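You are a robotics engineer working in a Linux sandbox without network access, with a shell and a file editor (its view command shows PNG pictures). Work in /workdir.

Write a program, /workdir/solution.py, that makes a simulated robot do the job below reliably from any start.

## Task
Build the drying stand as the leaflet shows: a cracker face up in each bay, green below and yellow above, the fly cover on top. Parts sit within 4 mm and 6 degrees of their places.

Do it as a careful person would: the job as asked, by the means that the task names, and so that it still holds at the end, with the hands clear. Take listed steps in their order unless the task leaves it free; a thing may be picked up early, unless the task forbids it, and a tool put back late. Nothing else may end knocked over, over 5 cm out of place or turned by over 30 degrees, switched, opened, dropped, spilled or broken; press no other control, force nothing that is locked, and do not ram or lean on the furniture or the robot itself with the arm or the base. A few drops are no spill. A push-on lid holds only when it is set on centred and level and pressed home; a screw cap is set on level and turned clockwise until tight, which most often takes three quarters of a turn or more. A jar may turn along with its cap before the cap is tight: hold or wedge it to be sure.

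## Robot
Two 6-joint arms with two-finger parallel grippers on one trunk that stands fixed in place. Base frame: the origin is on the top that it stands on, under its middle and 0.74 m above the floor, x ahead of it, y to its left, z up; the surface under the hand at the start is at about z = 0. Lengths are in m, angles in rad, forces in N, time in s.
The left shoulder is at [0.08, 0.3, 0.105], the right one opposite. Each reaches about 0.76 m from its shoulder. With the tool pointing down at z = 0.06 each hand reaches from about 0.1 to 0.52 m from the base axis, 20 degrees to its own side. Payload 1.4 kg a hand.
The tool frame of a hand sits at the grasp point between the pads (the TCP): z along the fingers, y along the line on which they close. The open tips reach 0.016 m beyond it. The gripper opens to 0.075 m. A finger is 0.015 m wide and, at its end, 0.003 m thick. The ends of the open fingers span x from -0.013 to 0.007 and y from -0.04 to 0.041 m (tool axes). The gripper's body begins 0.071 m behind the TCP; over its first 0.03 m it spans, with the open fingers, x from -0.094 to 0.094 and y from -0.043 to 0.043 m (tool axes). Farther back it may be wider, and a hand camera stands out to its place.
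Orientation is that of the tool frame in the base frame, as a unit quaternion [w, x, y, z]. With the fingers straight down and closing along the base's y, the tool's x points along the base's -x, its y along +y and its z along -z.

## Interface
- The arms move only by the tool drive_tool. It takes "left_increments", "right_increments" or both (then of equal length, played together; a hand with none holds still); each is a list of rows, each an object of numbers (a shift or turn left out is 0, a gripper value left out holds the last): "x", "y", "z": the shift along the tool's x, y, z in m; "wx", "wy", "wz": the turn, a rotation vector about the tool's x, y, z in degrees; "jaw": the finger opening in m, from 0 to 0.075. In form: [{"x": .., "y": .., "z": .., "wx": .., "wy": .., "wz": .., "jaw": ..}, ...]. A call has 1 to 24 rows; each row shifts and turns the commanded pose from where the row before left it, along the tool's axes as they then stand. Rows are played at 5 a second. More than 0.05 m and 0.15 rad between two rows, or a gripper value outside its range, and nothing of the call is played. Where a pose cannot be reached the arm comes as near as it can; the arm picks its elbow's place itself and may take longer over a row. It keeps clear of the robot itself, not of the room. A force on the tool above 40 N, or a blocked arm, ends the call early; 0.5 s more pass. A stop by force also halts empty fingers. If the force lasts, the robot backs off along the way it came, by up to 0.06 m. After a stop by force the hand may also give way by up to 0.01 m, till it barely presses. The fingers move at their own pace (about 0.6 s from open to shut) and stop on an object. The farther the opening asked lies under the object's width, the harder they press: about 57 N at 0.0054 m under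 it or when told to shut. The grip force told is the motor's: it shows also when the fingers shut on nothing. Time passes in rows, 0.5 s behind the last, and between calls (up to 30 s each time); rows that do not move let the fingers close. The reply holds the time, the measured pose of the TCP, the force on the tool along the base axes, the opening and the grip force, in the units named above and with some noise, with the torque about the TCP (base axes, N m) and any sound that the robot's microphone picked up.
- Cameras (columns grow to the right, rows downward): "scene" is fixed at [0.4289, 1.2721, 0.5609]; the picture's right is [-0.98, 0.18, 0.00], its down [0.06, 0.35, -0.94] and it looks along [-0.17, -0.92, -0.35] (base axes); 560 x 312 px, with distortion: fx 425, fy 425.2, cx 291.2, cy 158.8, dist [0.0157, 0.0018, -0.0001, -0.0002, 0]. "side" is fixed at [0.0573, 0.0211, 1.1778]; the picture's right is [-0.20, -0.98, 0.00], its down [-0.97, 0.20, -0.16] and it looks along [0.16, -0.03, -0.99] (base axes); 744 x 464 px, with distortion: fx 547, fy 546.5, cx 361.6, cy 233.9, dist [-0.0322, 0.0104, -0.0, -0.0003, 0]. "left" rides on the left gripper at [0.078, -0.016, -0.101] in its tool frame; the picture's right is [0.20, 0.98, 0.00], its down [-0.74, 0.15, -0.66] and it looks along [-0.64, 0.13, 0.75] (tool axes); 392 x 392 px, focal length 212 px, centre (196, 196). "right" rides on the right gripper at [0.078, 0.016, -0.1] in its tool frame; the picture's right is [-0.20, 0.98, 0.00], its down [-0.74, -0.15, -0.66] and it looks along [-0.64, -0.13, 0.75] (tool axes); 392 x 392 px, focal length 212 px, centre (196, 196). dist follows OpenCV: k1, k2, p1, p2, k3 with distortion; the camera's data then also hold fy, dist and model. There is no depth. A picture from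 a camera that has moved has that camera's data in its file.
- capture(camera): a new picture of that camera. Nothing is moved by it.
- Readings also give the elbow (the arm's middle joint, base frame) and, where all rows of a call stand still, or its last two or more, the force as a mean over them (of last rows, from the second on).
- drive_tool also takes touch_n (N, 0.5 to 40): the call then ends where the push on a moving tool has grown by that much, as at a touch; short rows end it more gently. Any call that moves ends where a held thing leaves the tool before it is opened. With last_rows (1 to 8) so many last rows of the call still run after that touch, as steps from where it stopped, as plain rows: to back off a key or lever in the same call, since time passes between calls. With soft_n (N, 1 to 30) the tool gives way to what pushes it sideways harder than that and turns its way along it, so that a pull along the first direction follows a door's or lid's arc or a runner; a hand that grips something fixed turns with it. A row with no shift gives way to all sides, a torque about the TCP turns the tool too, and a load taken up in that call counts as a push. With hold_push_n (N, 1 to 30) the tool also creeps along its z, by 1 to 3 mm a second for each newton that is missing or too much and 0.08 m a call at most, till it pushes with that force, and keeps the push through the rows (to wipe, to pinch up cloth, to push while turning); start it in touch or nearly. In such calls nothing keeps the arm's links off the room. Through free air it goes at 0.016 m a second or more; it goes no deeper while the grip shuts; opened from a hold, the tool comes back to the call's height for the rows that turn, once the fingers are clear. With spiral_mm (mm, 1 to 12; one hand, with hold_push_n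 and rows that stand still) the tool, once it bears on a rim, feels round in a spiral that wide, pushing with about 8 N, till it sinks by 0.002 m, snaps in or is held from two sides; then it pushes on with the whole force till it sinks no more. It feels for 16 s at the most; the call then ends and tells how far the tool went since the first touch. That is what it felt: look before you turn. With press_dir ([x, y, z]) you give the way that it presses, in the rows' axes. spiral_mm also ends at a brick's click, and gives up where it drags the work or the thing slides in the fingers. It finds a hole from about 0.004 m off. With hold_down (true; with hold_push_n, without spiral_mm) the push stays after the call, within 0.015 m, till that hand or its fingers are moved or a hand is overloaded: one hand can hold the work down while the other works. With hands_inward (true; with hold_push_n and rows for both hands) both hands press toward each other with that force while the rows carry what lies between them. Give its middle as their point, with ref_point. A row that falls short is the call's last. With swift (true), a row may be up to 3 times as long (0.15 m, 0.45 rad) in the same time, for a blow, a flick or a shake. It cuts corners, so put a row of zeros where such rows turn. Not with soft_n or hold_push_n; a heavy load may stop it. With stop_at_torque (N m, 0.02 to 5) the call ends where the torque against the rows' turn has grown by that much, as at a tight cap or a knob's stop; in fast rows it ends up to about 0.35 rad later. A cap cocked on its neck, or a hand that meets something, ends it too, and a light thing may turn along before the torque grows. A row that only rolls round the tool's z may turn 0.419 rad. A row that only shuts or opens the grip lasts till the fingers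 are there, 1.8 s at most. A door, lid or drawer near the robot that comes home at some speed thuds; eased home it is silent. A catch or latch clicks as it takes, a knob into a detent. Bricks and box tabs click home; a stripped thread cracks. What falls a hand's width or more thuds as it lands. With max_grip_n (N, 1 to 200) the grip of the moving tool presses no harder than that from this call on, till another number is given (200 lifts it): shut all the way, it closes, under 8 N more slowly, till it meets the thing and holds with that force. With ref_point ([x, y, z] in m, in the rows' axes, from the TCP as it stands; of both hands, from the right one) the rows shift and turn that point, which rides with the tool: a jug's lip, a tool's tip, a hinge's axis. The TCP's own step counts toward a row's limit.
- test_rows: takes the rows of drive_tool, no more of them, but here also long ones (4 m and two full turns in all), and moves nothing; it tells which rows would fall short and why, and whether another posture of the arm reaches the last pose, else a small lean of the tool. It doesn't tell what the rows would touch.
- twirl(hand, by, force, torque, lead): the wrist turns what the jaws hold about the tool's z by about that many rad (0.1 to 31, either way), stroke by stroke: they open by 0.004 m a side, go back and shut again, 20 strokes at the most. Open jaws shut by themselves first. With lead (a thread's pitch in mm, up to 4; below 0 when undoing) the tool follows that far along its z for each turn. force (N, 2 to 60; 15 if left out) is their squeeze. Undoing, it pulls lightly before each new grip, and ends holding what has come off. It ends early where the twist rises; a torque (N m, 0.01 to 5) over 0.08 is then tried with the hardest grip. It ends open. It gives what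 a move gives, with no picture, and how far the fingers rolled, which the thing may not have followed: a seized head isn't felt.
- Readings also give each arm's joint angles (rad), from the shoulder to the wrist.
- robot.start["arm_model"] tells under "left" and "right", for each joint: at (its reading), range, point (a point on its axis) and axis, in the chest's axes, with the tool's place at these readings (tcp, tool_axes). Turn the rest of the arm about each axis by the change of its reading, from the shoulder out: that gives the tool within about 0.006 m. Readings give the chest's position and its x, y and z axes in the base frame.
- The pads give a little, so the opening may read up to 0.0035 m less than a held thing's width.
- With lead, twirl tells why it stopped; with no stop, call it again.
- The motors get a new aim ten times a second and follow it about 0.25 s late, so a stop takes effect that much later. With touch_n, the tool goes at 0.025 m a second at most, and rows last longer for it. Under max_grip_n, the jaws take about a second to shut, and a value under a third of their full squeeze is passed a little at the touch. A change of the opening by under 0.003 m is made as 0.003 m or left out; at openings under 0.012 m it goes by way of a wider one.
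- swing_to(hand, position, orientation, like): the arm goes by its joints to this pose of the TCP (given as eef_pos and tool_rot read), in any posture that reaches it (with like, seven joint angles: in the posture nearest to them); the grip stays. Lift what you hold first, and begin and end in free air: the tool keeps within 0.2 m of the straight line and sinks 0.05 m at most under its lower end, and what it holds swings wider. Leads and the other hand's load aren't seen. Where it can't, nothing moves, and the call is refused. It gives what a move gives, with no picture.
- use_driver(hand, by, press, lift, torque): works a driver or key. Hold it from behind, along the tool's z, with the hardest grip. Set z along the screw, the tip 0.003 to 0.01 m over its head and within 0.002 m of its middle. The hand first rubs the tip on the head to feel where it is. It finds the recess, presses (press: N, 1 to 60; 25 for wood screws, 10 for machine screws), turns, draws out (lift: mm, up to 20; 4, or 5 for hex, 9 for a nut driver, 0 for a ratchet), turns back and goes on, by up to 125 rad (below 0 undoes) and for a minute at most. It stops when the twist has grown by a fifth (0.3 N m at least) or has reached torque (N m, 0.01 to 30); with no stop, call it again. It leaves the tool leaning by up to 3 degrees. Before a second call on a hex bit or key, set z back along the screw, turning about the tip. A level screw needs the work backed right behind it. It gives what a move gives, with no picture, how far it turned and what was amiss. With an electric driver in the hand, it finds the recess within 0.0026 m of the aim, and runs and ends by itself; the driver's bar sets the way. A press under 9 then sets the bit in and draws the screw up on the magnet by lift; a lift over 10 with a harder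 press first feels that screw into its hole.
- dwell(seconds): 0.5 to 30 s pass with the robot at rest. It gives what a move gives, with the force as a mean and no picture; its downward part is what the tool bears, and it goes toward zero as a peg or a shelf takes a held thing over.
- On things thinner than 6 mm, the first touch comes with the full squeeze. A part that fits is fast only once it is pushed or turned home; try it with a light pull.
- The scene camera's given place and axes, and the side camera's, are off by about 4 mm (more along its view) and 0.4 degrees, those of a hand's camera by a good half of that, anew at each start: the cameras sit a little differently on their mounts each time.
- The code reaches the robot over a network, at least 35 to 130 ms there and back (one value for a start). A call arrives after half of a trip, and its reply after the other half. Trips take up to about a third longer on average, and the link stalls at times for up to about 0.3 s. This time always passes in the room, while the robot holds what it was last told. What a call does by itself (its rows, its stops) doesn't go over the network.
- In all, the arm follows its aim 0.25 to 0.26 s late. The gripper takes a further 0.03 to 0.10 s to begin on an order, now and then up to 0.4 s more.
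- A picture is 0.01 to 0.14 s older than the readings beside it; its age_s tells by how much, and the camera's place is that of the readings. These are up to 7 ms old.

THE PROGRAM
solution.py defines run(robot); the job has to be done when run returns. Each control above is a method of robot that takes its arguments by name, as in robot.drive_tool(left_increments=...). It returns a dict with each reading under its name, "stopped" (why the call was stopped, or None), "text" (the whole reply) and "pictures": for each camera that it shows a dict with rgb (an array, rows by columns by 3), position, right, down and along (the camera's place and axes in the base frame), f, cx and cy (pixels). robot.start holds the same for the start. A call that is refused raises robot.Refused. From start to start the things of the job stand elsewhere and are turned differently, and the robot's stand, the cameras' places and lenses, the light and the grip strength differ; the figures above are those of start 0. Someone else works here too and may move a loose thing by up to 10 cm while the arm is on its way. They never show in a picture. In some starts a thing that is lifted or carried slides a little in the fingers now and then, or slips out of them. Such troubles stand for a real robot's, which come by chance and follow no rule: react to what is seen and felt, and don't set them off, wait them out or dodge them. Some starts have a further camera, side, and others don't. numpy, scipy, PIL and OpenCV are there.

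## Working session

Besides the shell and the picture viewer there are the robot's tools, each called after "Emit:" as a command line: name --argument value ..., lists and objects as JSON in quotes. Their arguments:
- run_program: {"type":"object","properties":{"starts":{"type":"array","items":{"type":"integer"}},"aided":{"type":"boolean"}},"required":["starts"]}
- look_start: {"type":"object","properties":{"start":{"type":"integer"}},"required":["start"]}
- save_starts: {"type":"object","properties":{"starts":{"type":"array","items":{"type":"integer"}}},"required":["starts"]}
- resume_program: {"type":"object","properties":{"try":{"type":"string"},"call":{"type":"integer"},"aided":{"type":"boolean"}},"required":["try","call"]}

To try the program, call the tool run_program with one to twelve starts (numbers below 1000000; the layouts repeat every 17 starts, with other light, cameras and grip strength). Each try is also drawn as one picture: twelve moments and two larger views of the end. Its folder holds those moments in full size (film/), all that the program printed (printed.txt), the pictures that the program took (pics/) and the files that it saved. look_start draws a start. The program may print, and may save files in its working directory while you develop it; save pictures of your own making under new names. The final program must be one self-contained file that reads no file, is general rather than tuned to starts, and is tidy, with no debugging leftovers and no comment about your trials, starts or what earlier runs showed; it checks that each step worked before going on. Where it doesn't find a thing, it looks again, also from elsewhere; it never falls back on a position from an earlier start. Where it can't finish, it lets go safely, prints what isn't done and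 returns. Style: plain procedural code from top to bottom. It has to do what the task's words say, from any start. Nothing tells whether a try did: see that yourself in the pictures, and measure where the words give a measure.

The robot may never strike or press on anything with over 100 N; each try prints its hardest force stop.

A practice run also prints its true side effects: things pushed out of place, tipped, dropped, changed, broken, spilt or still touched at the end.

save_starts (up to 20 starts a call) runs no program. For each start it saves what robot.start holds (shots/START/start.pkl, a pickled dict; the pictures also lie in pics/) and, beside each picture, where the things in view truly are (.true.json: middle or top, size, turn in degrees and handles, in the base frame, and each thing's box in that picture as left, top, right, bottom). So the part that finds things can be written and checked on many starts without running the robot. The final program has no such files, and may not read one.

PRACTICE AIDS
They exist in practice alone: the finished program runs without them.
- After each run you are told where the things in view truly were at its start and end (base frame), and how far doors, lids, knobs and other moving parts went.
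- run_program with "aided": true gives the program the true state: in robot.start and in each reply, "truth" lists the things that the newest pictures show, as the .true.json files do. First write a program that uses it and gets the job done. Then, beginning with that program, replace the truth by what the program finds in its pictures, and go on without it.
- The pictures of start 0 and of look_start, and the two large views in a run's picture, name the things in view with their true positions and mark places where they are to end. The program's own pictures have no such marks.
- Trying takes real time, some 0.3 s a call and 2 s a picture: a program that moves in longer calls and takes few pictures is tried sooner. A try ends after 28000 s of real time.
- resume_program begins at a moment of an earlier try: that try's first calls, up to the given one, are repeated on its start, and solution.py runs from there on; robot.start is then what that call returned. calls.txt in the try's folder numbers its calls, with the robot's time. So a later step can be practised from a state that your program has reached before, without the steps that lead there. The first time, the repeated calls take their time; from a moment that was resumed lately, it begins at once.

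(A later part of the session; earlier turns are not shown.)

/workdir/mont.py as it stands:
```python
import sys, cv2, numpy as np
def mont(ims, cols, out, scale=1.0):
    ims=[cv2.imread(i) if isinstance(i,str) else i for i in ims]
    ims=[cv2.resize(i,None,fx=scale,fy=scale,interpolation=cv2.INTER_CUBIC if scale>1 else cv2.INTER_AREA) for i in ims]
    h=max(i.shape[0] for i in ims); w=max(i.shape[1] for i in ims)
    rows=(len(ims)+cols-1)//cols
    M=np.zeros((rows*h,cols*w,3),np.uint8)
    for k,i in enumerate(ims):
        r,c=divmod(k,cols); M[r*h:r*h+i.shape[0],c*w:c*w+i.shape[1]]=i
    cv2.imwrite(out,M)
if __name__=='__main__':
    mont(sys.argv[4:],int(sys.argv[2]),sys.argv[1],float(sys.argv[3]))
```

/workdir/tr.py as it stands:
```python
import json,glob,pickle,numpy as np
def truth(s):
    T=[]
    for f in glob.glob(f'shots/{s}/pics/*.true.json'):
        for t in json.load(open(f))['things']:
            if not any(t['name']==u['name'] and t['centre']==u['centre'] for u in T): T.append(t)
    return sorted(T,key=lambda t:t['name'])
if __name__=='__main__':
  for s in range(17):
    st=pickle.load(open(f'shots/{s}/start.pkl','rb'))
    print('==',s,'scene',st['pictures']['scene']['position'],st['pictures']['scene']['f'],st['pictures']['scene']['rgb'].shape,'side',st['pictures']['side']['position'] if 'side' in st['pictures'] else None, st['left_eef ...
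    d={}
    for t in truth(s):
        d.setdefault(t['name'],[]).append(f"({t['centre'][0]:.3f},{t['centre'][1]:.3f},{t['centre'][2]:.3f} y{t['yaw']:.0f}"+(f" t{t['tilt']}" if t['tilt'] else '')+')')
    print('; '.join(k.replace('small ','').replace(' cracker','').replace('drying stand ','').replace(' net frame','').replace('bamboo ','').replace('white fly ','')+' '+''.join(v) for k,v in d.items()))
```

```bash
cd /workdir && cat src/e_handle.py src/f_job.py; cat dbg.py mk.py
```

```text
# ---------------------------------------------------------------------------------- choosing a grasp

FRAME_GRIP = dict(points=[(0, 42.25, 5), (0, -42.25, 5)], width=7.5, openings=(26,), force=40, spins=2, symmetry=2)
CRACKER_GRIP = dict(points=[(0, 0, 2.5)], width=55, openings=(62, 68, 75), force=5, spins=24, symmetry=24)

# How each kind of part is held: where the fingertips' lowest corner goes, its width there and the openings to
# come and go with (all mm), the squeeze (N), from how many sides it can be taken, and in how many turns it fits.
GRIPS = {"purple": FRAME_GRIP, "red": FRAME_GRIP, "green": CRACKER_GRIP, "yellow": CRACKER_GRIP,
         "post": dict(points=[(0, 0, 62)], width=14.2, openings=(30, 40), force=30, spins=24, symmetry=24),
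         "cover": dict(points=[(0, 0, 34)], width=20, openings=(44,), force=25, spins=24, symmetry=2)}
LEANS = np.arange(-60, 46, 7.5) * DEG

# How far above its seat a part first comes near what takes it (m).
ENTRY = {"post": 0.02, "purple": 0.079, "red": 0.024, "green": 0.012, "yellow": 0.012, "cover": 0.004}


def grasp_pose(kind, point, lean, spin):
    """The tool's pose in the frame of the part."""
    sine = np.sin(lean)
    return (turn(Z, 2 * np.pi * spin / GRIPS[kind]["spins"]) @ shift(*np.array(point) * MM)
            @ shift(z=(6.5 - 5 * abs(sine)) * abs(sine) * MM) @ DOWN @ turn(Y, lean)
            @ shift((5 * sine - 0.5) * MM, 0, -16 * MM))


def stances(hand, name, pose):
    """The ways in which a hand could have its fingers round a part at this pose, each with a cost."""
    kind, found = kind_of(name), []
    grip, around = GRIPS[kind], surroundings(hand, [RESTING], **{name: pose})
    for point, lean, spin in product(grip["points"], LEANS, range(grip["spins"])):
        grasp = grasp_pose(kind, point, lean, spin)
        q = motor_angles(hand, pose @ grasp, 0.08)
        if q is None or motor_angles(hand, shift(z=0.03) @ pose @ grasp, 0.05) is None:
            continue
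        strain = np.exp(-np.minimum(q - LOWEST, HIGHEST - q) / 0.12).sum() + 0.6 * lean ** 2
        options = [(np.exp(-gap / (5 * MM)).sum(), jaw * MM) for jaw in grip["openings"]
                   for gap in [gaps(hand, q, jaw * MM, around)] if gap.min() > 0.8 * MM]
        if options:
            crowding, jaw = min(options)
            found.append(dict(hand=hand, name=name, pose=pose, grasp=grasp, q=q, jaw=jaw, spin=spin, around=around,
                              hold=(hand, point, lean, spin % (grip["spins"] // grip["symmetry"])),
                              cost=crowding + strain))
    return found


def headroom(stance):
    """How far the hand must rise to be in free air, both with the part and without; 0 if it cannot."""
    if "headroom" not in stance:
        hand, name, jaw, stance["headroom"] = stance["hand"], stance["name"], stance["jaw"], 0
        loaded = dict(surroundings(hand, [RESTING], **{name: None}), load=load_balls(name, inverse(stance["grasp"])))
        for height in np.arange(0.015, 0.15, 0.01):
            q = motor_angles(hand, shift(z=height) @ stance["pose"] @ stance["grasp"], 0.05)
            gap = -1 if q is None else gaps(hand, q, jaw, stance["around"]).min()
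            if gap < 0.8 * MM:
                break
            if height > 0.04 and gap > CLEAR and gaps(hand, q, jaw, loaded).min() > CLEAR:
                stance["headroom"] = height
                break
    return stance["headroom"]


def both_hands(name, pose):
    return [stance for hand in HANDS for stance in stances(hand, name, pose)]


def best_pair(takes, leaves):
    """The best stances to take a part and to leave it with one and the same hold; None if there are none."""
    pairs = [(take["cost"] + leave["cost"] + 0.3 * sweep(take["q"], leave["q"]), take, leave)
             for take in takes for leave in leaves if take["hold"] == leave["hold"]]
    for _, take, leave in sorted(pairs, key=lambda pair: pair[0]):
        if headroom(take) and headroom(leave):
            return take, leave
    return None


def free_spots(name, near):
    """Poses on the bare top at which the part would lie well clear of all else, the nearest first."""
    random, spots = session["random"], []
    around = surroundings("left", **{name: None, "table": None})
    for x, y, angle in random.uniform((0.1, -0.6, 0), (0.5, 0.45, np.pi), (1500, 3)):
        pose = shift(x, y) @ turn(Z, angle)
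        balls = load_balls(name, pose)[::3]
        room = min(distances(balls, around).min(), session["clutter"].query(balls[:, :3])[0].min() - 0.02)
        if room > 0.018:
            spots.append((norm(pose[:3, 3] - near) - 3 * min(room, 0.04), pose))
    taken = []
    for _, pose in sorted(spots, key=lambda spot: spot[0]):
        if all(norm(untwist(inverse(pose) @ other) * [1, 1, 1, 0, 0, 0.05]) > 0.06 for other in taken):
            taken.append(pose)
    return taken[:15]


def plan_move(names, goal):
    """Stances to take one of the parts and leave it at the goal, or else at a spot from which that can be done."""
    takes = [stance for name in names for stance in both_hands(name, where(name))]
    leaves = both_hands(names[0], goal)
    pair = best_pair(takes, leaves)
    if pair:
        return *pair, True
    for name in names:
        own = [take for take in takes if take["name"] == name]
        for spot in free_spots(name, (where(name)[:3, 3] + goal[:3, 3]) / 2 * [0.8, 1, 0]) if own and leaves else []:
            halfway = both_hands(name, spot)
            pair = best_pair(own, halfway)
            if pair and best_pair(halfway, leaves):
                return *pair, False
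    return None


# ---------------------------------------------------------------------------------- handling

def set_jaw(hand, opening, force=200):
    rows = [{"jaw": float(opening)}, {}]
    take_readings(session["robot"].drive_tool(**{hand + "_increments": rows}, max_grip_n=force))


def glide(hand, tool, stride=0.015):
    """Moves the tool along a straight line to this true pose."""
    start = where(hand)
    step = untwist(inverse(start) @ tool)
    count = int(norm(step[:3]) / 0.012) + 1
    stations = [motor_angles(hand, start @ twist(step * (i + 1) / count), -0.03) for i in range(count)]
    return all(q is not None for q in stations) and drive(hand, stations, stride)


def offsets(points, pose, target):
    """How far the farthest of these points is beside its target, and how far the lowest is above it."""
    error = moved(pose, points) - moved(target, points)
    return norm(error[:, :2]).max(), error[:, Z].min()


def steer(hand, tool, points, tolerance, tries=5):
    """Glides to a pose, and corrects what friction leaves until the points (tool frame) are near enough."""
    for _ in range(tries):
        if not glide(hand, tool):
            return False
        beside, above = offsets(points, where(hand), tool)
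        if max(beside, abs(above)) < tolerance:
            break
    return True


def holding(hand, name):
    return abs(arms[hand]["jaw"] - (GRIPS[kind_of(name)]["width"] - 1) * MM) < 3.5 * MM


def allow_slip(hand, name, size):
    """Allows for the part having slid between the pads by about so many mm, and turned by as many degrees."""
    turning = 0.25 if kind_of(name) in CRACKERS else 1
    loosen(name, size * np.array([MM, 0.3 * MM, MM, 0.3 * DEG * turning, DEG * turning, 0.3 * DEG * turning]),
           between(name, hand))


def check_hold(hand, name, cameras, slip):
    """Measures how the part sits in the hand; False if it is not there."""
    for size in (slip, 4, 8):
        allow_slip(hand, name, size)
        seen = [name in look(camera)["present"] for camera in cameras]
        if holding(hand, name) and any(seen) and not parts[name]["missed"]:
            return True
    return holding(hand, name) and any(seen)


def take(stance):
    """Picks the part up and lifts it into free air; False if that did not work out."""
    hand, name, grasp, jaw, room = (stance[key] for key in ("hand", "name", "grasp", "jaw", "headroom"))
    grip, tips = GRIPS[kind_of(name)], np.array([[0, -jaw / 2, 0.016], [0, jaw / 2, 0.016]])
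    if arms[hand]["jaw"] > jaw + 3 * MM:
        set_jaw(hand, jaw)
    if not (park(OTHER[hand]) and travel(hand, motor_angles(hand, shift(z=room) @ where(name) @ grasp, -1))):
        return False
    set_jaw(hand, jaw)
    loosen(name, spread(1.5, 0, 0, 0.5 * (grip["symmetry"] == 2)))
    for height, tolerance in ((max(room - 0.025, 0.024), 3 * MM), (0.014, 1.5 * MM), (0, 1 * MM), (None, None)):
        if name not in look(hand)["present"] and parts[name]["missed"]:
            break
        if height is None:
            set_jaw(hand, 0, grip["force"])
            if holding(hand, name):
                centring = shift(y=-(inverse(where(hand)) @ where(name) @ grasp)[Y, 3])
                note_part(name, hand, where(hand) @ centring @ between(hand, name))
                lifted = glide(hand, shift(z=0.012) @ where(hand), 0.006)
                lifted = lifted and glide(hand, shift(z=room - 0.009) @ where(hand))
                return lifted and check_hold(hand, name, [hand], 1.5)
            set_jaw(hand, jaw)
            parts[name]["missed"] += 1
        elif not steer(hand, shift(z=height) @ where(name) @ grasp, tips, tolerance):
            break
    glide(hand, shift(z=room) @ stance["pose"] @ grasp)
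    return False


def leave(stance, name, seat, on):
    """Carries the held part to its seat (a pose on the part `on`), lowers it there and lets go."""
    hand, room, kind = stance["hand"], stance["headroom"], kind_of(name)
    other, points = OTHER[hand], KEY_POINTS[kind]

    def tool_at(height):
        return shift(z=height) @ where(on) @ seat @ between(name, hand)

    postures = [motor_angles(hand, tool_at(height), -1) for height in (room, 0)]
    if any(q is None for q in postures) or not travel(hand, postures[0], 0.025) or not holding(hand, name):
        return False
    target = moved(where(on) @ seat, np.array([0, 0, ENTRY[kind] + 0.012]))
    facing = np.degrees(np.arctan2(*(where("camera " + other)[1::-1, 3] - target[1::-1])))
    watched = go_to_view(other, target, 0.24, 40, None, family("base") + [name], postures)
    cameras = [other, hand] if watched else [hand]
    entry = ENTRY[kind] if on else 0.004
    for attempt in range(3):
        if not check_hold(hand, name, cameras, 2):
            return False
        blocked = False
        for height in [entry + 0.012, entry + 0.004] + list(np.linspace(entry, 0.5 * MM, int(entry / 0.008) + 2)[1:]):
            in_tool = moved(between(hand, name), points)
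            if not steer(hand, tool_at(height), in_tool, 0.8 * MM, 6 if height > entry else 2):
                blocked = True
                break
            if on:
                loosen("base", spread(0.2, 0, 0, 0.05))
            if not check_hold(hand, name, cameras, 0.3):
                return False
            if offsets(points, where(name), shift(z=height) @ where(on) @ seat)[1] > 4 * MM:
                blocked = True
                break
        if not blocked:
            break
        glide(hand, tool_at(entry + 0.015))
    else:
        return False
    let_go(hand, name, stance["jaw"], on, where(on) @ seat)
    glide(hand, shift(z=0.02) @ where(hand), 0.008)
    glide(hand, shift(z=room - 0.017) @ where(hand))
    for camera in cameras:
        look(camera)
    return True


def let_go(hand, name, opening, on, seat):
    pose = where(name)
    set_jaw(hand, opening)
    flat = shift(*pose[:2, 3], seat[Z, 3]) @ turn(Z, np.arctan2(pose[Y, X], pose[X, X]))
    sigma = spread(2, 0.3, 0.3, 0) if kind_of(name) in CRACKERS else spread(1.5, 2, 1, GRIPS[kind_of(name)]["symmetry"] == 2)
    note_part(name, on, flat, sigma)


# ---------------------------------------------------------------------------------- the job

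def misplacement(name, seat):
    """How far a part is from its seat, in mm and in degrees."""
    error = inverse(seat) @ where(name)
    angle = np.arccos(min(error[Z, Z], 1))
    if GRIPS[kind_of(name)]["symmetry"] == 2:
        angle = np.hypot(angle, np.arcsin(error[Y, X]))
    middle = KEY_POINTS[kind_of(name)].mean(0)
    return norm(moved(error, middle) - middle) / MM, angle / DEG


def install(names, on, seat):
    """Brings one of the parts to the seat on the part `on` and checks it there; gives its name, or None."""
    for _ in range(8):
        for name in names:
            if parts[name]["missed"] and not search(parts[name]["on"] if parts[name]["on"] == "holder" else name):
                return None
        plan = plan_move(names, where(on) @ seat)
        if plan is None:
            return None
        first, second, direct = plan
        name, hand = first["name"], first["hand"]
        turned = second["pose"] @ turn(Z, 2 * np.pi * (second["spin"] - first["spin"]) / GRIPS[kind_of(name)]["spins"])
        if not take(first):
            if parts[name]["on"] == hand:
                return None
            continue
        names = [name]
        parent = on if direct else None
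        if not leave(second, name, inverse(where(parent)) @ turned, parent):
            return None
        distance, angle = misplacement(name, where(on) @ seat)
        if direct and not parts[name]["missed"] and distance < 3 and angle < 4:
            return name
    return None


def steps():
    """The leaflet's steps in their order: the kind of part, what it goes on, and where."""
    holes = sorted((shift(x * MM, y * MM, POST_FOOT) for x, y in HOLES), key=lambda T: -(where("base") @ T)[X, 3])
    for hole in holes:
        yield "post", "base", hole
    for frame, colour in (("purple", "green"), ("red", "yellow")):
        yield frame, "base", shift(z=LEDGE[frame])
        for bay in sorted((shift(x * MM, 0, NET) for x in BAYS), key=lambda T: (where(frame) @ T)[Y, 3]):
            yield colour, frame, bay
    yield "cover", "red", shift(z=FRAME_TOP)


def build():
    """Does the job; gives what is left undone, or None."""
    missing = find_everything()
    if missing:
        return "nothing is built, since these were not found: " + ", ".join(missing)
    done = []
    for kind, on, seat in steps():
        name = install([name for name in parts if kind_of(name) == kind and name not in done], on, seat)
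        if name is None:
            return f"a {kind} part is not in its place, nor are those that follow it"
        done.append(name)
    return None


def run(robot):
    begin(robot)
    for hand in HANDS:
        tool = where(hand)
        for share in (0.5, 1):
            glide(hand, shift(z=share * (0.19 - tool[Z, 3])) @ tool @ turn(Y, -25 * DEG * share), 0.03)
        set_jaw(hand, 4 * MM)
        park(hand)
    undone = build()
    for hand in HANDS:
        park(hand)
    print(f"Not done: {undone}." if undone else "The drying stand is built.")
import time as _time, pickle as _pickle, traceback as _tb, os as _os
_KIND={'drying stand base':'base','bamboo post':'post','purple net frame':'purple','red net frame':'red','small green cracker':'green','small yellow cracker':'yellow','white fly cover':'cover','post holder':'holder','cracker board':'board'}
_MID={'base':14,'post':63.5,'purple':8,'red':8,'green':6,'yellow':6,'cover':26,'holder':10,'board':4}
_D=dict(n=0,calls=0,truth=[],t=0,focus=None,base=None,log=None)
def _log(*a):
    _D['log'].write('%d t%.0f '%(_D['calls'],_D['t'])+' '.join(str(x) for x in a)+'\n'); _D['log'].flush()
def _v(x,k=1000,f='%.1f'): return '('+','.join(f%(a*k) for a in x)+')'
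class _R:
    def __init__(s,r): s.r=r; s.start=r.start
    def drive_tool(s,**k):
        r=s.r.drive_tool(**k); _D['calls']+=1; _D['t']=r['t']; _D['last']=r
        if r['stopped']: _log('STOPPED',r['stopped'])
        for line in r['text'].split('\n'):
            if 'sound' in line.lower() or 'heard' in line.lower(): _log('SOUND',line)
        return r
    def capture(s,camera):
        r=s.r.capture(camera=camera); _D['calls']+=1; _D['truth']=r.get('truth',[]); _D['pic']=r['pictures'][camera]
        for t in _D['truth']:
            if t['name']=='drying stand base': _D['base']=t
        return r
def _truth(n):
    k=kind_of(n); opts=[t for t in _D['truth'] if _KIND.get(t['name'])==k]
    if not opts or not _D['base'] or 'base' not in parts: return ''
    B=where('base'); yaw=np.arctan2(B[1,0],B[0,0]); d=(_D['base']['yaw']*DEG-yaw+np.pi/2)%np.pi-np.pi/2
    M=shift(*_D['base']['centre'][:2])@turn(Z,d)@shift(*-B[:2,3])
    T=M@where(n); c=moved(T,np.array([0,0,_MID[k]*MM])); t=min(opts,key=lambda t:norm(c-t['centre']))
    return 'truth%s err%s tilt %.1f/%d'%(t['centre'],_v(c-t['centre']),np.arccos(min(1,T[2,2]))/DEG,t['tilt'])+(' yaw%.1f'%((np.arctan2(T[1,0],T[0,0])/DEG-t['yaw']+90)%180-90) if k in('purple','red','cover') else '')
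_look=look
def look(hand):
    n=_D['focus']; before=where(n) if n in parts else None
    state=_pickle.dumps((belief,slots,parts,arms,{k:v for k,v in session.items() if k!='robot'})) if SAVE_STATES else None
    view=_look(hand); _D['n']+=1; ver=view['verdict']
    msg='look %d %s'%(_D['n'],hand[0])
    if before is not None:
        d=untwist(inverse(before)@where(n))
        msg+=' %s %s d%s r%s %s'%(n,'%d/%.2f'%ver[n] if n in ver else '-',_v(before[:3,:3]@d[:3]),_v(before[:3,:3]@d[3:],1/DEG),_truth(n))
    msg+=' absent '+','.join('%s %d/%.2f'%(m,*ver[m]) for m in ver if ver[m][0]>10 and m not in view['present'])
    _log(msg)
    if SAVE_STATES:
        _pickle.dump((state,_D['pic'],hand,n,_D['truth']),open('s%03d.pkl'%_D['n'],'wb'))
    if trackable():
        e=outlines(view,trackable()); im=cv2.resize(np.ascontiguousarray(_D['pic']['rgb'][...,::-1]),None,fx=2,fy=2,interpolation=cv2.INTER_CUBIC)
        for p in e['px']:
            x,y=(p*2+0.5).round().astype(int); im[y:y+2,x:x+2]=(255,255,0)
        cv2.putText(im,str(_D['n']),(5,30),0,1,(0,0,255),2); cv2.imwrite('o%03d.jpg'%_D['n'],im,[1,85])
    return view
_glide=glide
def glide(hand,tool,*a,**k):
    b=where(hand); ok=_glide(hand,tool,*a,**k); T=where(hand); r=untwist(inverse(tool)@T)
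    _log('  glide',hand[0],'by',_v(tool[:3,3]-b[:3,3]),'err',_v(T[:3,3]-tool[:3,3]),_v(tool[:3,:3]@r[3:],1/DEG,'%.2f'),'F',_v(arms[hand]['force'],1,'%.0f'),'jaw %.1f'%(arms[hand]['jaw']*1e3),'' if ok else 'FAILED')
    return ok
def _wrap(name,show=lambda *a,**k:'',res=lambda r:r):
    f=globals()[name]
    def g(*a,**k):
        s=show(*a,**k); t=_time.process_time()
        if name in('take','leave','search','install'): _log('>>',name,s)
        r=f(*a,**k); _log('<<',name,s,'->',res(r),'cpu%.1f'%(_time.process_time()-t)); return r
    globals()[name]=g
def _st(s,*a):
    _D['focus']=a[0] if a else s['name']
    return '%s %s lean%.0f spin%d jaw%.0f room%.0f q%s'%(s['name'],s['hand'],s['hold'][2]/DEG,s['spin'],s['jaw']*1e3,s['headroom']*1e3,_v(s['q'],1))
_wrap('take',_st); _wrap('leave',_st); _wrap('search',lambda n,*a:n); _wrap('install',lambda n,*a:n)
_wrap('travel',lambda h,q,*a:h[0]+_v(q,1)); _wrap('plan_move',res=lambda r:r and r[-1]); _wrap('misplacement',lambda n,*a:n,lambda r:_v(r,1))
_wrap('set_jaw',lambda h,o,*a:'%s %.0f'%(h[0],o*1e3),lambda r:' '.join('%.1f/%.0fN'%(arms[h]['jaw']*1e3,_D['last'][h+'_finger_force']) for h in HANDS))
_wrap('find_everything'); _wrap('look_for',lambda n,*a:n)
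SAVE_STATES=True
_run=run
def run(robot):
    _D['log']=open('log.txt','w'); t=_time.time()
    try: _run(_R(robot))
    except Exception: _log(_tb.format_exc()); print(_tb.format_exc()[-900:])
    print('real %.0f s, cpu %.0f s, %d looks'%(_time.time()-t,_time.process_time(),_D['n']))
import sys,glob
src=''.join(open(f).read() for f in sorted(glob.glob('src/*.py')))
for extra in sys.argv[1:]:
    src+='\n\n'+open(extra).read()
open('solution.py','w').write(src)
```

```bash
cd /workdir && ls runs/ runs/007_start0 | head -40; grep -n "" runs/007_start0/log.txt | sed -n '30,125p' | cut -c1-220
```

```text
runs/:
002_start0
003_start0
004_start1
004_start12
004_start4
004_start7
005_start3
006_start0
006_start10
006_start11
006_start13
006_start15
006_start2
006_start3
006_start6
006_start8
007_start0

runs/007_start0:
calls.txt
film
film.png
log.txt
o014.jpg
o015.jpg
o016.jpg
o017.jpg
o018.jpg
o019.jpg
o020.jpg
o021.jpg
o022.jpg
o023.jpg
o024.jpg
o025.jpg
o026.jpg
o027.jpg
o028.jpg
o029.jpg
30:32 t65 << travel r(0.2,0.3,1.3,1.4,-0.8,1.7) -> True cpu0.1
31:33 t65 look 11 r absent 
32:34 t68 << travel r(-0.2,-0.3,1.7,1.4,-0.1,1.6) -> True cpu0.0
33:35 t68 look 12 r absent 
34:36 t71 << travel r(-0.3,-1.0,2.2,1.4,-0.8,1.9) -> True cpu0.0
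35:37 t71 look 13 r absent 
36:38 t75 << travel r(0.0,-0.6,1.5,1.2,0.0,0.0) -> True cpu0.0
37:38 t75 << look_for holder -> True cpu0.8
38:38 t75 << look_for purple -> True cpu1.1
39:38 t75 << look_for red -> True cpu1.1
40:38 t75 << look_for board -> True cpu0.6
41:38 t75 << look_for cover -> True cpu0.6
42:38 t75 << look_for green 0 -> True cpu0.6
43:38 t75 << look_for green 1 -> True cpu0.6
44:38 t75 << look_for green 2 -> True cpu0.6
45:38 t75 << look_for yellow 0 -> True cpu0.7
46:38 t75 << look_for yellow 1 -> True cpu0.6
47:38 t75 << look_for yellow 2 -> True cpu0.6
48:38 t75 << find_everything  -> [] cpu16.7
49:38 t75 >> install ['post 0', 'post 1', 'post 2', 'post 3']
50:38 t75 << plan_move  -> True cpu1.5
51:38 t75 >> take post 0 right lean-22 spin0 jaw40 room65 q(1.0,0.1,1.9,0.9,-0.2,-0.5)
52:39 t96 << travel r(1.0,0.1,1.6,1.1,-0.2,-0.5) -> True cpu0.0
53:40 t97 << set_jaw r 40 -> 3.6/0N 39.9/0N cpu0.0
54:41 t97 look 14 r post 0 46/0.94 d(-1.2,0.5,0.0) r(0.0,-0.0,-0.0) truth[0.226, -0.009, 0.069] err(0.2,0.4,-0.0) tilt 0.1/0 absent cover 92/0.35
55:42 t100   glide r by (-1.9,0.8,-27.1) err (0.3,-0.4,-1.3) (-0.18,0.07,0.11) F (1,1,0) jaw 39.9 
56:43 t100 look 15 r post 0 49/0.84 d(-0.0,0.2,-0.0) r(-0.0,-0.0,0.0) truth[0.226, -0.009, 0.069] err(0.0,0.4,-0.0) tilt 0.1/0 absent 
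57:44 t102   glide r by (-0.4,-0.1,-25.1) err (-0.6,0.5,1.3) (0.36,0.07,0.58) F (1,1,1) jaw 39.9 
58:45 t102 look 16 r post 0 52/0.90 d(0.1,0.1,-0.0) r(-0.0,-0.0,0.0) truth[0.226, -0.009, 0.069] err(-0.0,0.5,-0.0) tilt 0.1/0 absent 
59:46 t103   glide r by (0.5,-1.0,-15.8) err (-1.0,-0.4,0.9) (0.28,0.20,0.06) F (-2,-2,-1) jaw 39.9 
60:47 t104   glide r by (1.0,0.4,-0.9) err (0.7,-0.8,-0.6) (-0.14,-0.17,0.02) F (-2,-2,-1) jaw 39.9 
61:48 t105   glide r by (-0.7,0.8,0.6) err (-0.0,-1.0,-1.3) (-0.31,-0.03,0.01) F (0,-0,-0) jaw 39.9 
62:49 t106   glide r by (0.0,1.0,1.3) err (0.2,-0.1,-1.1) (-0.13,-0.02,-0.07) F (-2,-0,0) jaw 39.9 
63:50 t107   glide r by (-0.2,0.1,1.1) err (0.1,0.4,-0.6) (-0.05,-0.13,0.07) F (-1,-1,-0) jaw 39.9 
64:51 t107 look 17 r post 0 50/0.87 d(-0.0,0.0,-0.0) r(-0.0,-0.0,-0.0) truth[0.226, -0.009, 0.069] err(-0.0,0.6,-0.0) tilt 0.1/0 absent 
65:52 t110 << set_jaw r 0 -> 3.6/0N 13.4/26N cpu0.0
66:53 t111   glide r by (0.0,0.0,12.0) err (-0.3,0.0,-2.6) (-0.25,0.22,0.10) F (0,-1,-2) jaw 13.4 
67:54 t114   glide r by (0.0,0.0,56.0) err (-0.5,-0.2,1.1) (0.01,-0.14,0.02) F (-1,-1,-1) jaw 13.4 
68:55 t114 look 18 r post 0 24/0.67 d(-0.3,-0.3,-0.2) r(-0.2,0.1,-0.1) truth[0.226, -0.009, 0.135] err(-0.7,0.1,0.3) tilt 0.4/0 absent cover 89/0.46
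69:55 t114 << take post 0 right lean-22 spin0 jaw40 room65 q(1.0,0.1,1.9,0.9,-0.2,-0.5) -> True cpu1.7
70:55 t114 >> leave post 0 right lean-22 spin21 jaw40 room65 q(0.7,0.3,1.7,0.8,-0.1,-0.1)
71:56 t117 << travel r(0.6,0.3,1.4,1.1,-0.1,-0.1) -> True cpu0.0
72:57 t120 << travel l(-0.4,0.1,2.0,0.5,0.7,-0.9) -> True cpu0.0
73:58 t120 look 19 l post 0 25/1.00 d(0.4,1.0,-0.7) r(0.1,0.0,0.0) truth[0.36, -0.054, 0.137] err(-0.6,-0.5,0.4) tilt 0.4/0 absent cover 89/0.32
74:59 t120 look 20 r post 0 38/0.98 d(-0.4,0.7,0.5) r(0.1,0.2,0.1) truth[0.36, -0.054, 0.137] err(-0.9,0.1,0.9) tilt 0.6/0 absent 
75:60 t123   glide r by (2.1,-1.8,-34.4) err (1.6,1.0,1.4) (-0.04,-0.26,-0.05) F (0,0,0) jaw 13.4 
76:61 t124   glide r by (-1.6,-1.0,-1.4) err (-0.0,0.1,-2.5) (-0.22,0.17,-0.03) F (2,0,0) jaw 13.4 
77:62 t125   glide r by (0.0,-0.1,2.5) err (-0.1,-0.3,-1.6) (-0.10,0.22,-0.11) F (-0,1,-1) jaw 13.4 
78:63 t126   glide r by (0.1,0.3,1.6) err (-0.2,-0.3,-0.1) (0.14,-0.05,-0.14) F (1,-1,-0) jaw 13.4 
79:64 t126 look 21 l post 0 21/0.89 d(1.0,-0.4,0.0) r(0.1,-0.3,-0.1) truth[0.362, -0.057, 0.103] err(-0.1,0.4,0.5) tilt 0.4/0 absent cover 89/0.32
80:65 t126 look 22 r post 0 38/0.98 d(0.1,0.4,0.1) r(0.0,0.1,-0.1) truth[0.362, -0.057, 0.103] err(0.0,0.7,0.6) tilt 0.3/0 absent 
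81:66 t128   glide r by (-0.6,0.5,-8.1) err (0.7,-0.5,3.5) (0.27,-0.33,-0.23) F (3,2,2) jaw 13.4 
82:67 t129   glide r by (-0.7,0.5,-3.5) err (0.9,-0.5,0.1) (-0.02,-0.08,0.02) F (2,1,2) jaw 13.4 
83:68 t130   glide r by (-0.9,0.5,-0.1) err (0.6,-0.4,-0.6) (-0.08,0.01,0.06) F (-0,-2,-1) jaw 13.4 
84:69 t130 look 23 l post 0 18/0.86 d(0.3,-0.4,0.2) r(-0.1,-0.0,-0.0) truth[0.362, -0.057, 0.095] err(0.2,0.5,0.1) tilt 0.1/0 absent cover 86/0.33
85:70 t130 look 24 r post 0 38/0.91 d(0.0,0.4,0.5) r(-0.0,0.1,-0.1) truth[0.362, -0.057, 0.095] err(0.3,0.9,0.6) tilt 0.2/0 absent 
86:71 t131   glide r by (-0.9,0.2,-10.6) err (-0.9,-0.2,-0.0) (-0.12,0.18,0.06) F (0,-0,1) jaw 13.4 
87:72 t132   glide r by (0.9,0.2,0.0) err (-1.2,0.3,-2.4) (0.15,0.18,0.07) F (0,-0,0) jaw 13.4 
88:73 t132 look 25 l post 0 15/0.93 d(0.5,0.1,0.1) r(0.0,-0.1,-0.0) truth[0.36, -0.055, 0.083] err(0.5,-0.3,-0.3) tilt 0.2/0 absent cover 84/0.33
89:74 t132 look 26 r post 0 29/1.00 d(0.2,0.7,0.1) r(-0.0,0.1,0.1) truth[0.36, -0.055, 0.083] err(0.7,0.4,-0.2) tilt 0.2/0 absent 
90:75 t134   glide r by (0.7,-1.2,-4.3) err (-0.8,0.3,-0.2) (0.04,-0.05,0.19) F (2,2,1) jaw 13.4 
91:76 t135   glide r by (0.8,-0.3,0.2) err (-0.5,0.1,-0.3) (-0.06,-0.09,0.15) F (-1,-0,-1) jaw 13.4 
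92:77 t135 look 27 l post 0 16/0.93 d(0.3,-0.5,0.1) r(-0.1,-0.0,-0.1) truth[0.361, -0.056, 0.078] err(0.1,-0.1,0.3) tilt 0.2/0 absent cover 84/0.37
93:78 t135 look 28 r post 0 29/1.00 d(-0.3,1.1,0.3) r(0.1,0.1,0.0) truth[0.361, -0.056, 0.078] err(-0.1,0.7,0.6) tilt 0.0/0 absent 
94:79 t136   glide r by (0.5,-0.6,-6.6) err (-0.3,0.6,2.5) (0.08,-0.10,0.09) F (0,1,-0) jaw 13.4 
95:80 t137   glide r by (0.3,-0.6,-2.5) err (-0.5,0.4,0.1) (0.18,-0.06,0.11) F (0,1,0) jaw 13.4 
96:81 t137 look 29 l post 0 18/0.97 d(0.4,-0.6,0.2) r(-0.1,-0.0,-0.1) truth[0.361, -0.056, 0.072] err(0.2,0.1,0.3) tilt 0.1/0 absent cover 82/0.35
97:82 t137 look 30 r post 0 32/0.99 d(-0.2,0.7,0.5) r(0.1,0.1,-0.1) truth[0.361, -0.056, 0.072] err(0.1,0.7,0.8) tilt 0.2/0 absent 
98:83 t139 << set_jaw r 40 -> 3.6/0N 40.3/0N cpu0.0
99:84 t141   glide r by (0.0,0.0,20.0) err (1.1,-0.8,-5.0) (-0.23,0.29,-0.13) F (0,-0,-1) jaw 40.3 
100:85 t143   glide r by (0.0,0.0,48.0) err (0.4,0.2,3.6) (0.17,-0.44,-0.08) F (-4,-4,-3) jaw 40.3 
101:86 t143 look 31 l post 0 38/0.89 d(-0.2,-0.3,0.7) r(0.2,-0.1,-0.0) truth[0.361, -0.056, 0.072] err(-0.2,0.4,0.2) tilt 0.2/0 absent cover 80/0.34
102:87 t143 look 32 r post 0 63/0.99 d(-0.1,0.1,0.2) r(-0.2,-0.1,0.0) truth[0.361, -0.056, 0.072] err(-0.5,0.7,0.4) tilt 0.1/0 absent 
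103:87 t143 << leave post 0 right lean-22 spin21 jaw40 room65 q(0.7,0.3,1.7,0.8,-0.1,-0.1) -> True cpu2.9
104:87 t143 << misplacement post 0 -> (1.0,0.1) cpu0.0
105:87 t143 << install ['post 0', 'post 1', 'post 2', 'post 3'] -> post 0 cpu6.2
106:87 t143 >> install ['post 1', 'post 2', 'post 3']
107:87 t143 << plan_move  -> True cpu1.1
108:87 t143 >> take post 1 left lean-15 spin13 jaw40 room65 q(-0.9,0.1,1.9,1.0,0.1,0.3)
109:88 t148 << travel r(0.0,-0.6,1.5,1.2,0.0,0.0) -> True cpu0.0
110:90 t153 << travel l(-0.9,0.1,1.6,1.2,0.1,0.3) -> True cpu0.2
111:91 t154 << set_jaw l 40 -> 39.7/0N 40.3/0N cpu0.0
112:92 t154 look 33 l post 1 52/0.83 d(0.0,-0.1,0.0) r(0.0,-0.0,-0.0) truth[0.227, 0.046, 0.069] err(-0.2,0.7,-0.0) tilt 0.0/0 absent 
113:93 t157   glide l by (1.3,0.1,-27.5) err (-0.1,-0.0,1.0) (0.22,-0.17,-0.03) F (-3,4,-3) jaw 39.7 
114:94 t157 look 34 l post 1 59/0.80 d(0.1,-0.1,-0.0) r(0.0,0.0,0.0) truth[0.227, 0.046, 0.069] err(-0.2,0.6,-0.0) tilt 0.1/0 absent 
115:95 t159   glide l by (0.6,0.1,-26.8) err (0.8,-0.4,2.2) (0.06,-0.42,-0.15) F (1,0,1) jaw 39.7 
116:96 t160   glide l by (-0.8,0.4,-2.2) err (0.4,-0.5,-0.0) (0.10,-0.17,-0.19) F (0,1,0) jaw 39.7 
117:97 t160 look 35 l post 1 61/0.77 d(0.1,-0.1,0.0) r(-0.0,-0.0,0.0) truth[0.227, 0.046, 0.069] err(-0.2,0.6,-0.0) tilt 0.1/0 absent 
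118:98 t161   glide l by (0.2,0.9,-13.8) err (-0.4,0.8,0.3) (0.01,0.02,-0.02) F (-0,0,-1) jaw 39.7 
119:99 t161 look 36 l post 1 61/0.81 d(0.0,-0.0,-0.0) r(-0.0,-0.0,0.0) truth[0.227, 0.046, 0.069] err(-0.2,0.6,-0.0) tilt 0.1/0 absent 
120:100 t163 << set_jaw l 0 -> 13.0/27N 40.3/0N cpu0.0
121:101 t165   glide l by (0.0,0.0,12.0) err (-0.4,0.4,-3.9) (0.19,0.42,-0.18) F (1,-2,1) jaw 13.0 
122:102 t168   glide l by (0.0,0.0,56.0) err (0.1,0.6,2.8) (-0.29,-0.22,0.01) F (0,-1,-1) jaw 13.0 
123:103 t168 look 37 l post 1 30/0.88 d(0.1,0.2,-0.0) r(-0.0,-0.0,0.1) truth[0.228, 0.047, 0.135] err(-1.0,0.9,0.9) tilt 0.2/1 absent 
124:103 t168 << take post 1 left lean-15 spin13 jaw40 room65 q(-0.9,0.1,1.9,1.0,0.1,0.3) -> True cpu1.7
125:103 t168 >> leave post 1 left lean-15 spin16 jaw40 room65 q(-0.3,0.1,1.9,1.0,0.0,0.1)
```

```bash
cd /workdir && python3 tr.py | cut -c1-260; cat fake.py t10.py lib.py off.py
```

```text
== 0 scene [0.4289 1.2721 0.5609] 425.0 (312, 560, 3) side [0.0573 0.0211 1.1778] [0.3936, 0.2963, 0.1114] [0.3967, -0.297, 0.1187] [0.08, 0.2998, 0.0]
post (0.229,0.156,0.069 y-91)(0.228,0.101,0.069 y-91)(0.227,0.046,0.069 y-91)(0.226,-0.009,0.069 y-91); cracker board (0.370,0.343,0.004 y-96); base (0.327,0.075,0.014 y-88); pink sleeve (0.411,0.493,0.063 y-90); purple (0.363,-0.169,0.008 y-3); red (0.383,-0.
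== 1 scene [-0.5215  0.923   0.4675] 425.0 (312, 560, 3) side [-0.5566  0.8194  1.405 ] [0.3965, 0.2967, 0.1102] [0.3974, -0.297, 0.1187] [0.08, 0.2998, 0.0]
post (0.193,0.031,0.069 y-85)(0.198,-0.024,0.069 y-85)(0.203,-0.078,0.069 y-85)(0.209,-0.133,0.069 y-85); cracker board (0.362,0.227,0.004 y-86); base (0.331,-0.044,0.014 y-91); pink sleeve (0.411,0.393,0.063 y-90); purple (0.375,-0.266,0.008 y1); red (0.428,-
== 2 scene [-0.7121  0.7166  0.6837] 425.0 (312, 560, 3) side [-0.0231  0.4236  0.9868] [0.3985, 0.2968, 0.1481] [0.397, -0.2973, 0.1181] [0.08, 0.2998, 0.0]
post (0.142,-0.094,0.069 y-92)(0.140,-0.149,0.069 y-92)(0.138,-0.204,0.069 y-92)(0.137,-0.259,0.069 y-92); base (0.286,-0.190,0.014 y-90); green sleeve (0.361,0.325,0.063 y-90)(0.443,0.325,0.063 y-90); purple (0.139,-0.462,0.008 y16); red (0.340,-0.644,0.008 y
== 3 scene [-0.4938  0.5922  0.4531] 425.0 (312, 560, 3) side [0.0218 0.517  0.9734] [0.3976, 0.2969, 0.1096] [0.3981, -0.2963, 0.1178] [0.08, 0.2998, 0.0]
post (0.192,-0.081,0.069 y-82)(0.200,-0.135,0.069 y-82)(0.208,-0.190,0.069 y-82)(0.215,-0.244,0.069 y-82); base (0.333,-0.149,0.014 y-94); green sleeve (0.411,0.375,0.063 y-90); pink sleeve (0.411,0.293,0.063 y-90); purple (0.346,-0.369,0.008 y1); red (0.396,-
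== 4 scene [-0.2497  0.6963  0.5599] 425.0 (312, 560, 3) side [-0.2039  0.6047  1.2744] [0.3978, 0.297, 0.1099] [0.3978, -0.2969, 0.1179] [0.08, 0.2999, 0.0]
post (0.234,0.018,0.069 y-105)(0.220,-0.035,0.069 y-105)(0.206,-0.088,0.069 y-105)(0.191,-0.142,0.069 y-105); cracker board (0.359,0.215,0.004 y-84); base (0.345,-0.049,0.014 y-89); pink sleeve (0.411,0.393,0.063 y-90); purple (0.289,-0.282,0.008 y-9); red (0.
== 5 scene [-0.4437  0.5896  0.493 ] 425.0 (312, 560, 3) side [-0.361   1.0257  1.3982] [0.3968, 0.2969, 0.1072] [0.3976, -0.2967, 0.1184] [0.08, 0.2998, 0.0]
post (0.243,-0.061,0.069 y-92)(0.242,-0.116,0.069 y-92)(0.240,-0.171,0.069 y-92)(0.238,-0.226,0.069 y-92); base (0.340,-0.156,0.014 y-91); green sleeve (0.411,0.375,0.063 y-90); pink sleeve (0.411,0.293,0.063 y-90); purple (0.308,-0.399,0.008 y11); red (0.395,
== 6 scene [-0.3984  1.0035  0.5475] 425.0 (312, 560, 3) side [-0.1531 -0.1824  1.531 ] [0.3963, 0.2966, 0.1102] [0.3967, -0.2963, 0.1189] [0.08, 0.2998, 0.0]
post (0.221,-0.113,0.069 y-110)(0.202,-0.165,0.069 y-110)(0.184,-0.217,0.069 y-110)(0.165,-0.269,0.069 y-110); base (0.334,-0.139,0.014 y-90); green sleeve (0.411,0.375,0.063 y-90); pink sleeve (0.411,0.293,0.063 y-90); purple (0.360,-0.395,0.008 y0); red (0.4
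== 7 scene [0.526  1.16   0.6751] 425.0 (312, 560, 3) side [-0.0914  0.4395  0.948 ] [0.3977, 0.2963, 0.1086] [0.3982, -0.2967, 0.1168] [0.08, 0.2998, 0.0]
post (0.228,0.143,0.069 y-90)(0.228,0.088,0.069 y-90)(0.228,0.033,0.069 y-90)(0.228,-0.022,0.069 y-90); cracker board (0.368,0.328,0.004 y-86); base (0.325,0.048,0.014 y-92); pink sleeve (0.411,0.493,0.063 y-90); purple (0.338,-0.176,0.008 y-5); red (0.342,-0.
== 8 scene [-0.3618  0.6855  0.4554] 425.0 (312, 560, 3) side [-0.1705  0.7545  1.1833] [0.398, 0.2963, 0.1072] [0.3972, -0.2969, 0.1182] [0.08, 0.2998, 0.0]
post (0.184,0.094,0.069 y-80)(0.193,0.040,0.069 y-80)(0.203,-0.014,0.069 y-80)(0.212,-0.068,0.069 y-80); cracker board (0.371,0.343,0.004 y-85); base (0.337,0.052,0.014 y-87); pink sleeve (0.411,0.493,0.063 y-90); purple (0.376,-0.168,0.008 y0); red (0.313,-0.
== 9 scene [-0.5195  0.8819  0.4225] 425.0 (312, 560, 3) side [-0.6537  0.9983  1.069 ] [0.3973, 0.2969, 0.1098] [0.3981, -0.2965, 0.1178] [0.08, 0.2998, 0.0]
post (0.175,0.098,0.069 y-79)(0.185,0.044,0.069 y-79)(0.196,-0.010,0.069 y-79)(0.206,-0.064,0.069 y-79); cracker board (0.375,0.212,0.004 y-94); base (0.338,-0.055,0.014 y-95); pink sleeve (0.411,0.393,0.063 y-90); purple (0.351,-0.304,0.008 y5); red (0.253,-0
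== 10 scene [0.521  0.9358 0.5662] 341.5 (312, 560, 3) side [-0.0616  0.8229  0.7377] [0.3989, 0.2967, 0.1105] [0.3979, -0.2969, 0.1174] [0.08, 0.2998, 0.0]
post (0.233,0.223,0.069 y-90)(0.233,0.168,0.069 y-90)(0.233,0.113,0.069 y-90)(0.233,0.058,0.069 y-90); cracker board (0.356,0.422,0.004 y-90); base (0.347,0.169,0.014 y-92); post holder (0.233,0.141,0.010 y-90); purple (0.354,-0.083,0.008 y2); red (0.342,-0.27
== 11 scene [-0.3467  0.7745  0.5159] 425.0 (312, 560, 3) side [-0.0517 -0.3037  1.137 ] [0.3981, 0.2972, 0.1121] [0.3947, -0.2971, 0.121] [0.08, 0.2999, 0.0]
post (0.184,0.122,0.069 y-88)(0.186,0.067,0.069 y-88)(0.188,0.013,0.069 y-88)(0.190,-0.042,0.069 y-88); cracker board (0.322,0.339,0.004 y-79); base (0.350,0.040,0.014 y-90); pink sleeve (0.411,0.493,0.063 y-90); purple (0.362,-0.193,0.008 y11); red (0.403,-0.
== 12 scene [0.2964 0.7957 0.4368] 425.0 (312, 560, 3) side [-0.638   0.7519  1.3472] [0.3968, 0.2967, 0.1103] [0.3963, -0.2966, 0.1193] [0.08, 0.2998, 0.0]
post (0.224,0.072,0.069 y-87)(0.227,0.017,0.069 y-87)(0.229,-0.038,0.069 y-87)(0.232,-0.093,0.069 y-87); cracker board (0.362,0.227,0.004 y-90); base (0.343,-0.047,0.014 y-86); pink sleeve (0.411,0.393,0.063 y-90); purple (0.370,-0.269,0.008 y-3); red (0.347,-
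== 13 scene [-0.6905  0.9244  0.5932] 425.0 (312, 560, 3) side [-0.4393  1.2965  1.1667] [0.3976, 0.2971, 0.1102] [0.3966, -0.2969, 0.1184] [0.08, 0.2998, 0.0]
post (0.164,0.160,0.069 y-86)(0.169,0.105,0.069 y-86)(0.173,0.050,0.069 y-86)(0.177,-0.004,0.069 y-86); cracker board (0.319,0.389,0.004 y-92); base (0.276,0.126,0.014 y-89); pink sleeve (0.361,0.543,0.063 y-90); purple (0.296,-0.102,0.008 y-3); red (0.277,-0.
== 14 scene [-0.8352  1.1306  0.6303] 425.0 (312, 560, 3) side [-0.099   0.7851  1.0923] [0.3964, 0.2969, 0.1112] [0.3967, -0.297, 0.1196] [0.08, 0.2999, 0.0]
post (0.245,0.031,0.069 y-96)(0.239,-0.023,0.069 y-96)(0.233,-0.078,0.069 y-96)(0.227,-0.133,0.069 y-96); cracker board (0.356,0.222,0.004 y-90); base (0.356,-0.024,0.014 y-90); pink sleeve (0.411,0.393,0.063 y-90); purple (0.320,-0.299,0.008 y6); red (0.362,-
== 15 scene [-0.4101  0.6051  0.3759] 425.0 (312, 560, 3) side [-0.9264  1.3818  1.3896] [0.3964, 0.2965, 0.1093] [0.3976, -0.2968, 0.117] [0.08, 0.2998, 0.0]
post (0.229,-0.111,0.069 y-113)(0.208,-0.161,0.069 y-113)(0.187,-0.212,0.069 y-113)(0.165,-0.263,0.069 y-112); base (0.332,-0.152,0.014 y-90); green sleeve (0.411,0.375,0.063 y-90); pink sleeve (0.411,0.293,0.063 y-90); purple (0.322,-0.368,0.008 y-179); red (
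== 16 scene [0.0062 0.9122 0.3991] 425.0 (312, 560, 3) side [-0.1951  0.4989  0.878 ] [0.397, 0.2963, 0.1097] [0.3973, -0.2965, 0.1179] [0.08, 0.2998, 0.0]
post (0.250,0.171,0.069 y-92)(0.248,0.116,0.069 y-92)(0.247,0.061,0.069 y-92)(0.245,0.006,0.069 y-92); cracker board (0.314,0.346,0.004 y-95); base (0.352,0.054,0.014 y-92); pink sleeve (0.411,0.493,0.063 y-90); purple (0.372,-0.169,0.008 y-4); red (0.290,-0.3
class Fake:
    """kinematic stand-in: moves exactly, no pictures"""
    def __init__(s,start):
        s.start=start; s.calls=0; s.rows=0
        s.T={}; s.jaw={}
        for h in HANDS:
            w,*a=start[h+'_tool_rot']; s.T[h]=twist([*start[h+'_eef_pos'],*(2*np.arctan2(norm(a),w)*np.array(a)/norm(a))]); s.jaw[h]=0.075
    def reply(s):
        from scipy.spatial.transform import Rotation as R
        r=dict(stopped=None,text='')
        for h in HANDS:
            x,y,z,w=R.from_matrix(s.T[h][:3,:3]).as_quat()
            r.update({h+'_eef_pos':s.T[h][:3,3],h+'_tool_rot':[w,x,y,z],h+'_gripper_width':s.jaw[h],h+'_ft_force':[0,0,0]})
        return r
    def drive_tool(s,**k):
        s.calls+=1
        for h in HANDS:
            for r in k.get(h+'_increments',[]):
                s.rows+=1
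                s.T[h]=s.T[h]@twist([r.get(a,0) for a in 'xyz']+[r.get('w'+a,0)*DEG for a in 'xyz']); s.jaw[h]=r.get('jaw',s.jaw[h])
        return s.reply()
exec(open('off.py').read()); exec(open('fake.py').read())
def restore(n):
    st=pickle.load(open(f'v/state{n}.pkl','rb'))
    for a,b in zip((belief,slots,parts,arms,session),st): a.clear(); a.update(b)
def desc(s): return 'j%.0f h%.0f c%.1f'%(s['jaw']*1e3,s['headroom']*1e3,s['cost'])
if __name__=='__main__':
  for n in map(int,sys.argv[1:]):
    restore(n); done=[]; print('==',n)
    for kind,on,seat in steps():
        names=[m for m in parts if kind_of(m)==kind and m not in done]
        while True:
            t=time.time(); plan=plan_move(names,where(on)@seat)
            if plan is None:
                print('  NO PLAN',kind,[len(both_hands(m,where(m))) for m in names],len(both_hands(names[0],where(on)@seat))); name=names[0]; note_part(name,on,where(on)@seat); break
            a,b,direct=plan; name=a['name']; names=[name]
            turned=b['pose']@turn(Z,2*np.pi*(b['spin']-a['spin'])/GRIPS[kind]['spins'])
            print('  %s %s l%.0f %s > %s %s %.0fs'%(name,a['hand'][0],a['hold'][2]/DEG,desc(a),desc(b),'' if direct else 'RELAY %s'%turned[:2,3],time.time()-t),end=';')
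            note_part(name,on if direct else None,turned)
            if direct: break
        done.append(name)
    print()
import os
os.environ['OMP_NUM_THREADS']=os.environ['OPENBLAS_NUM_THREADS']='1'
import glob as _g, pickle, time, json, sys
for _f in sorted(_g.glob('/workdir/src/*.py')):
    exec(compile(open(_f).read(),_f,'exec'))
np.set_printoptions(precision=3,suppress=True,linewidth=200)
class Stub:
    def __init__(s,start): s.start=start
exec(open('/workdir/lib.py').read())
from mont import mont
KIND={'drying stand base':'base','bamboo post':'post','purple net frame':'purple','red net frame':'red','small green cracker':'green','small yellow cracker':'yellow','white fly cover':'cover','post holder':'holder','stand leaflet':'leaflet','cracker board':'board'}
def load(n,run='006'):
    d=pickle.load(open(f'/workdir/runs/{run}_start{n}/survey.pkl','rb'))
    begin(Stub(d['start']))
    views=[dict(develop(v['pic']),camera='camera '+v['camera'].replace('camera','').strip(),arms=v['arms'],rgb=v['pic']['rgb']) for v in d['views']]
    for h in HANDS: arms[h]=dict(arms[h],q=RESTING.copy(),jaw=0.004)
    tr={}
    for t in d['truth']:
        if t['name'] in KIND: tr[KIND[t['name']],tuple(t['centre'])]=t
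    return views,tr
MID={'base':14,'post':63.5,'purple':8,'red':8,'green':6,'yellow':6,'cover':26,'holder':10,'board':4}
def errors(tr):
    out=[]; off=0
    for n in parts:
        k=kind_of(n)
        if k not in MID: continue
        T=where(n); c=moved(T,np.array([0,0,MID[k]*MM]))
        opts=[t for (kk,_),t in tr.items() if kk==k]
        if not opts: continue
        t=min(opts,key=lambda t:norm(c-t['centre']))
        e=(c-t['centre'])*1000-off*(k!='base'); off=e*[1,1,0] if k=='base' else off; dy=(np.arctan2(T[1,0],T[0,0])/DEG-t['yaw']+90*(k!='board'))%180-90
        out.append('%s(%.0f,%.0f,%.0f'%(n,*e)+(' y%.1f)'%dy if k not in('post','green','yellow') else ' t%.0f/%d)'%(np.arccos(min(1,T[2,2]))/DEG,t['tilt'])))
    return ' '.join(out)
def overlay(view,names=None,scale=2):
    now=dict(arms); arms.update(view['arms'])
    names=names or [n for n in in_sight() if kind_of(n) in MID]
    e=outlines(view,names); arms.update(now)
    im=cv2.resize(np.ascontiguousarray(view['rgb'][...,::-1]),None,fx=scale,fy=scale,interpolation=cv2.INTER_CUBIC)
    if len(e['px']):
        off,sure=match(view,e,np.full(len(e['px']),2.5))
        for p,o,s in zip(e['px'],off,sure):
            x,y=((p+0.5)*scale-0.5).round().astype(int); im[y,x]=(0,255,0) if s>0.3 and abs(o)<1.3 else (255,255,0)
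            if scale>2: im[y:y+2,x:x+2]=im[y,x]
    return im
```

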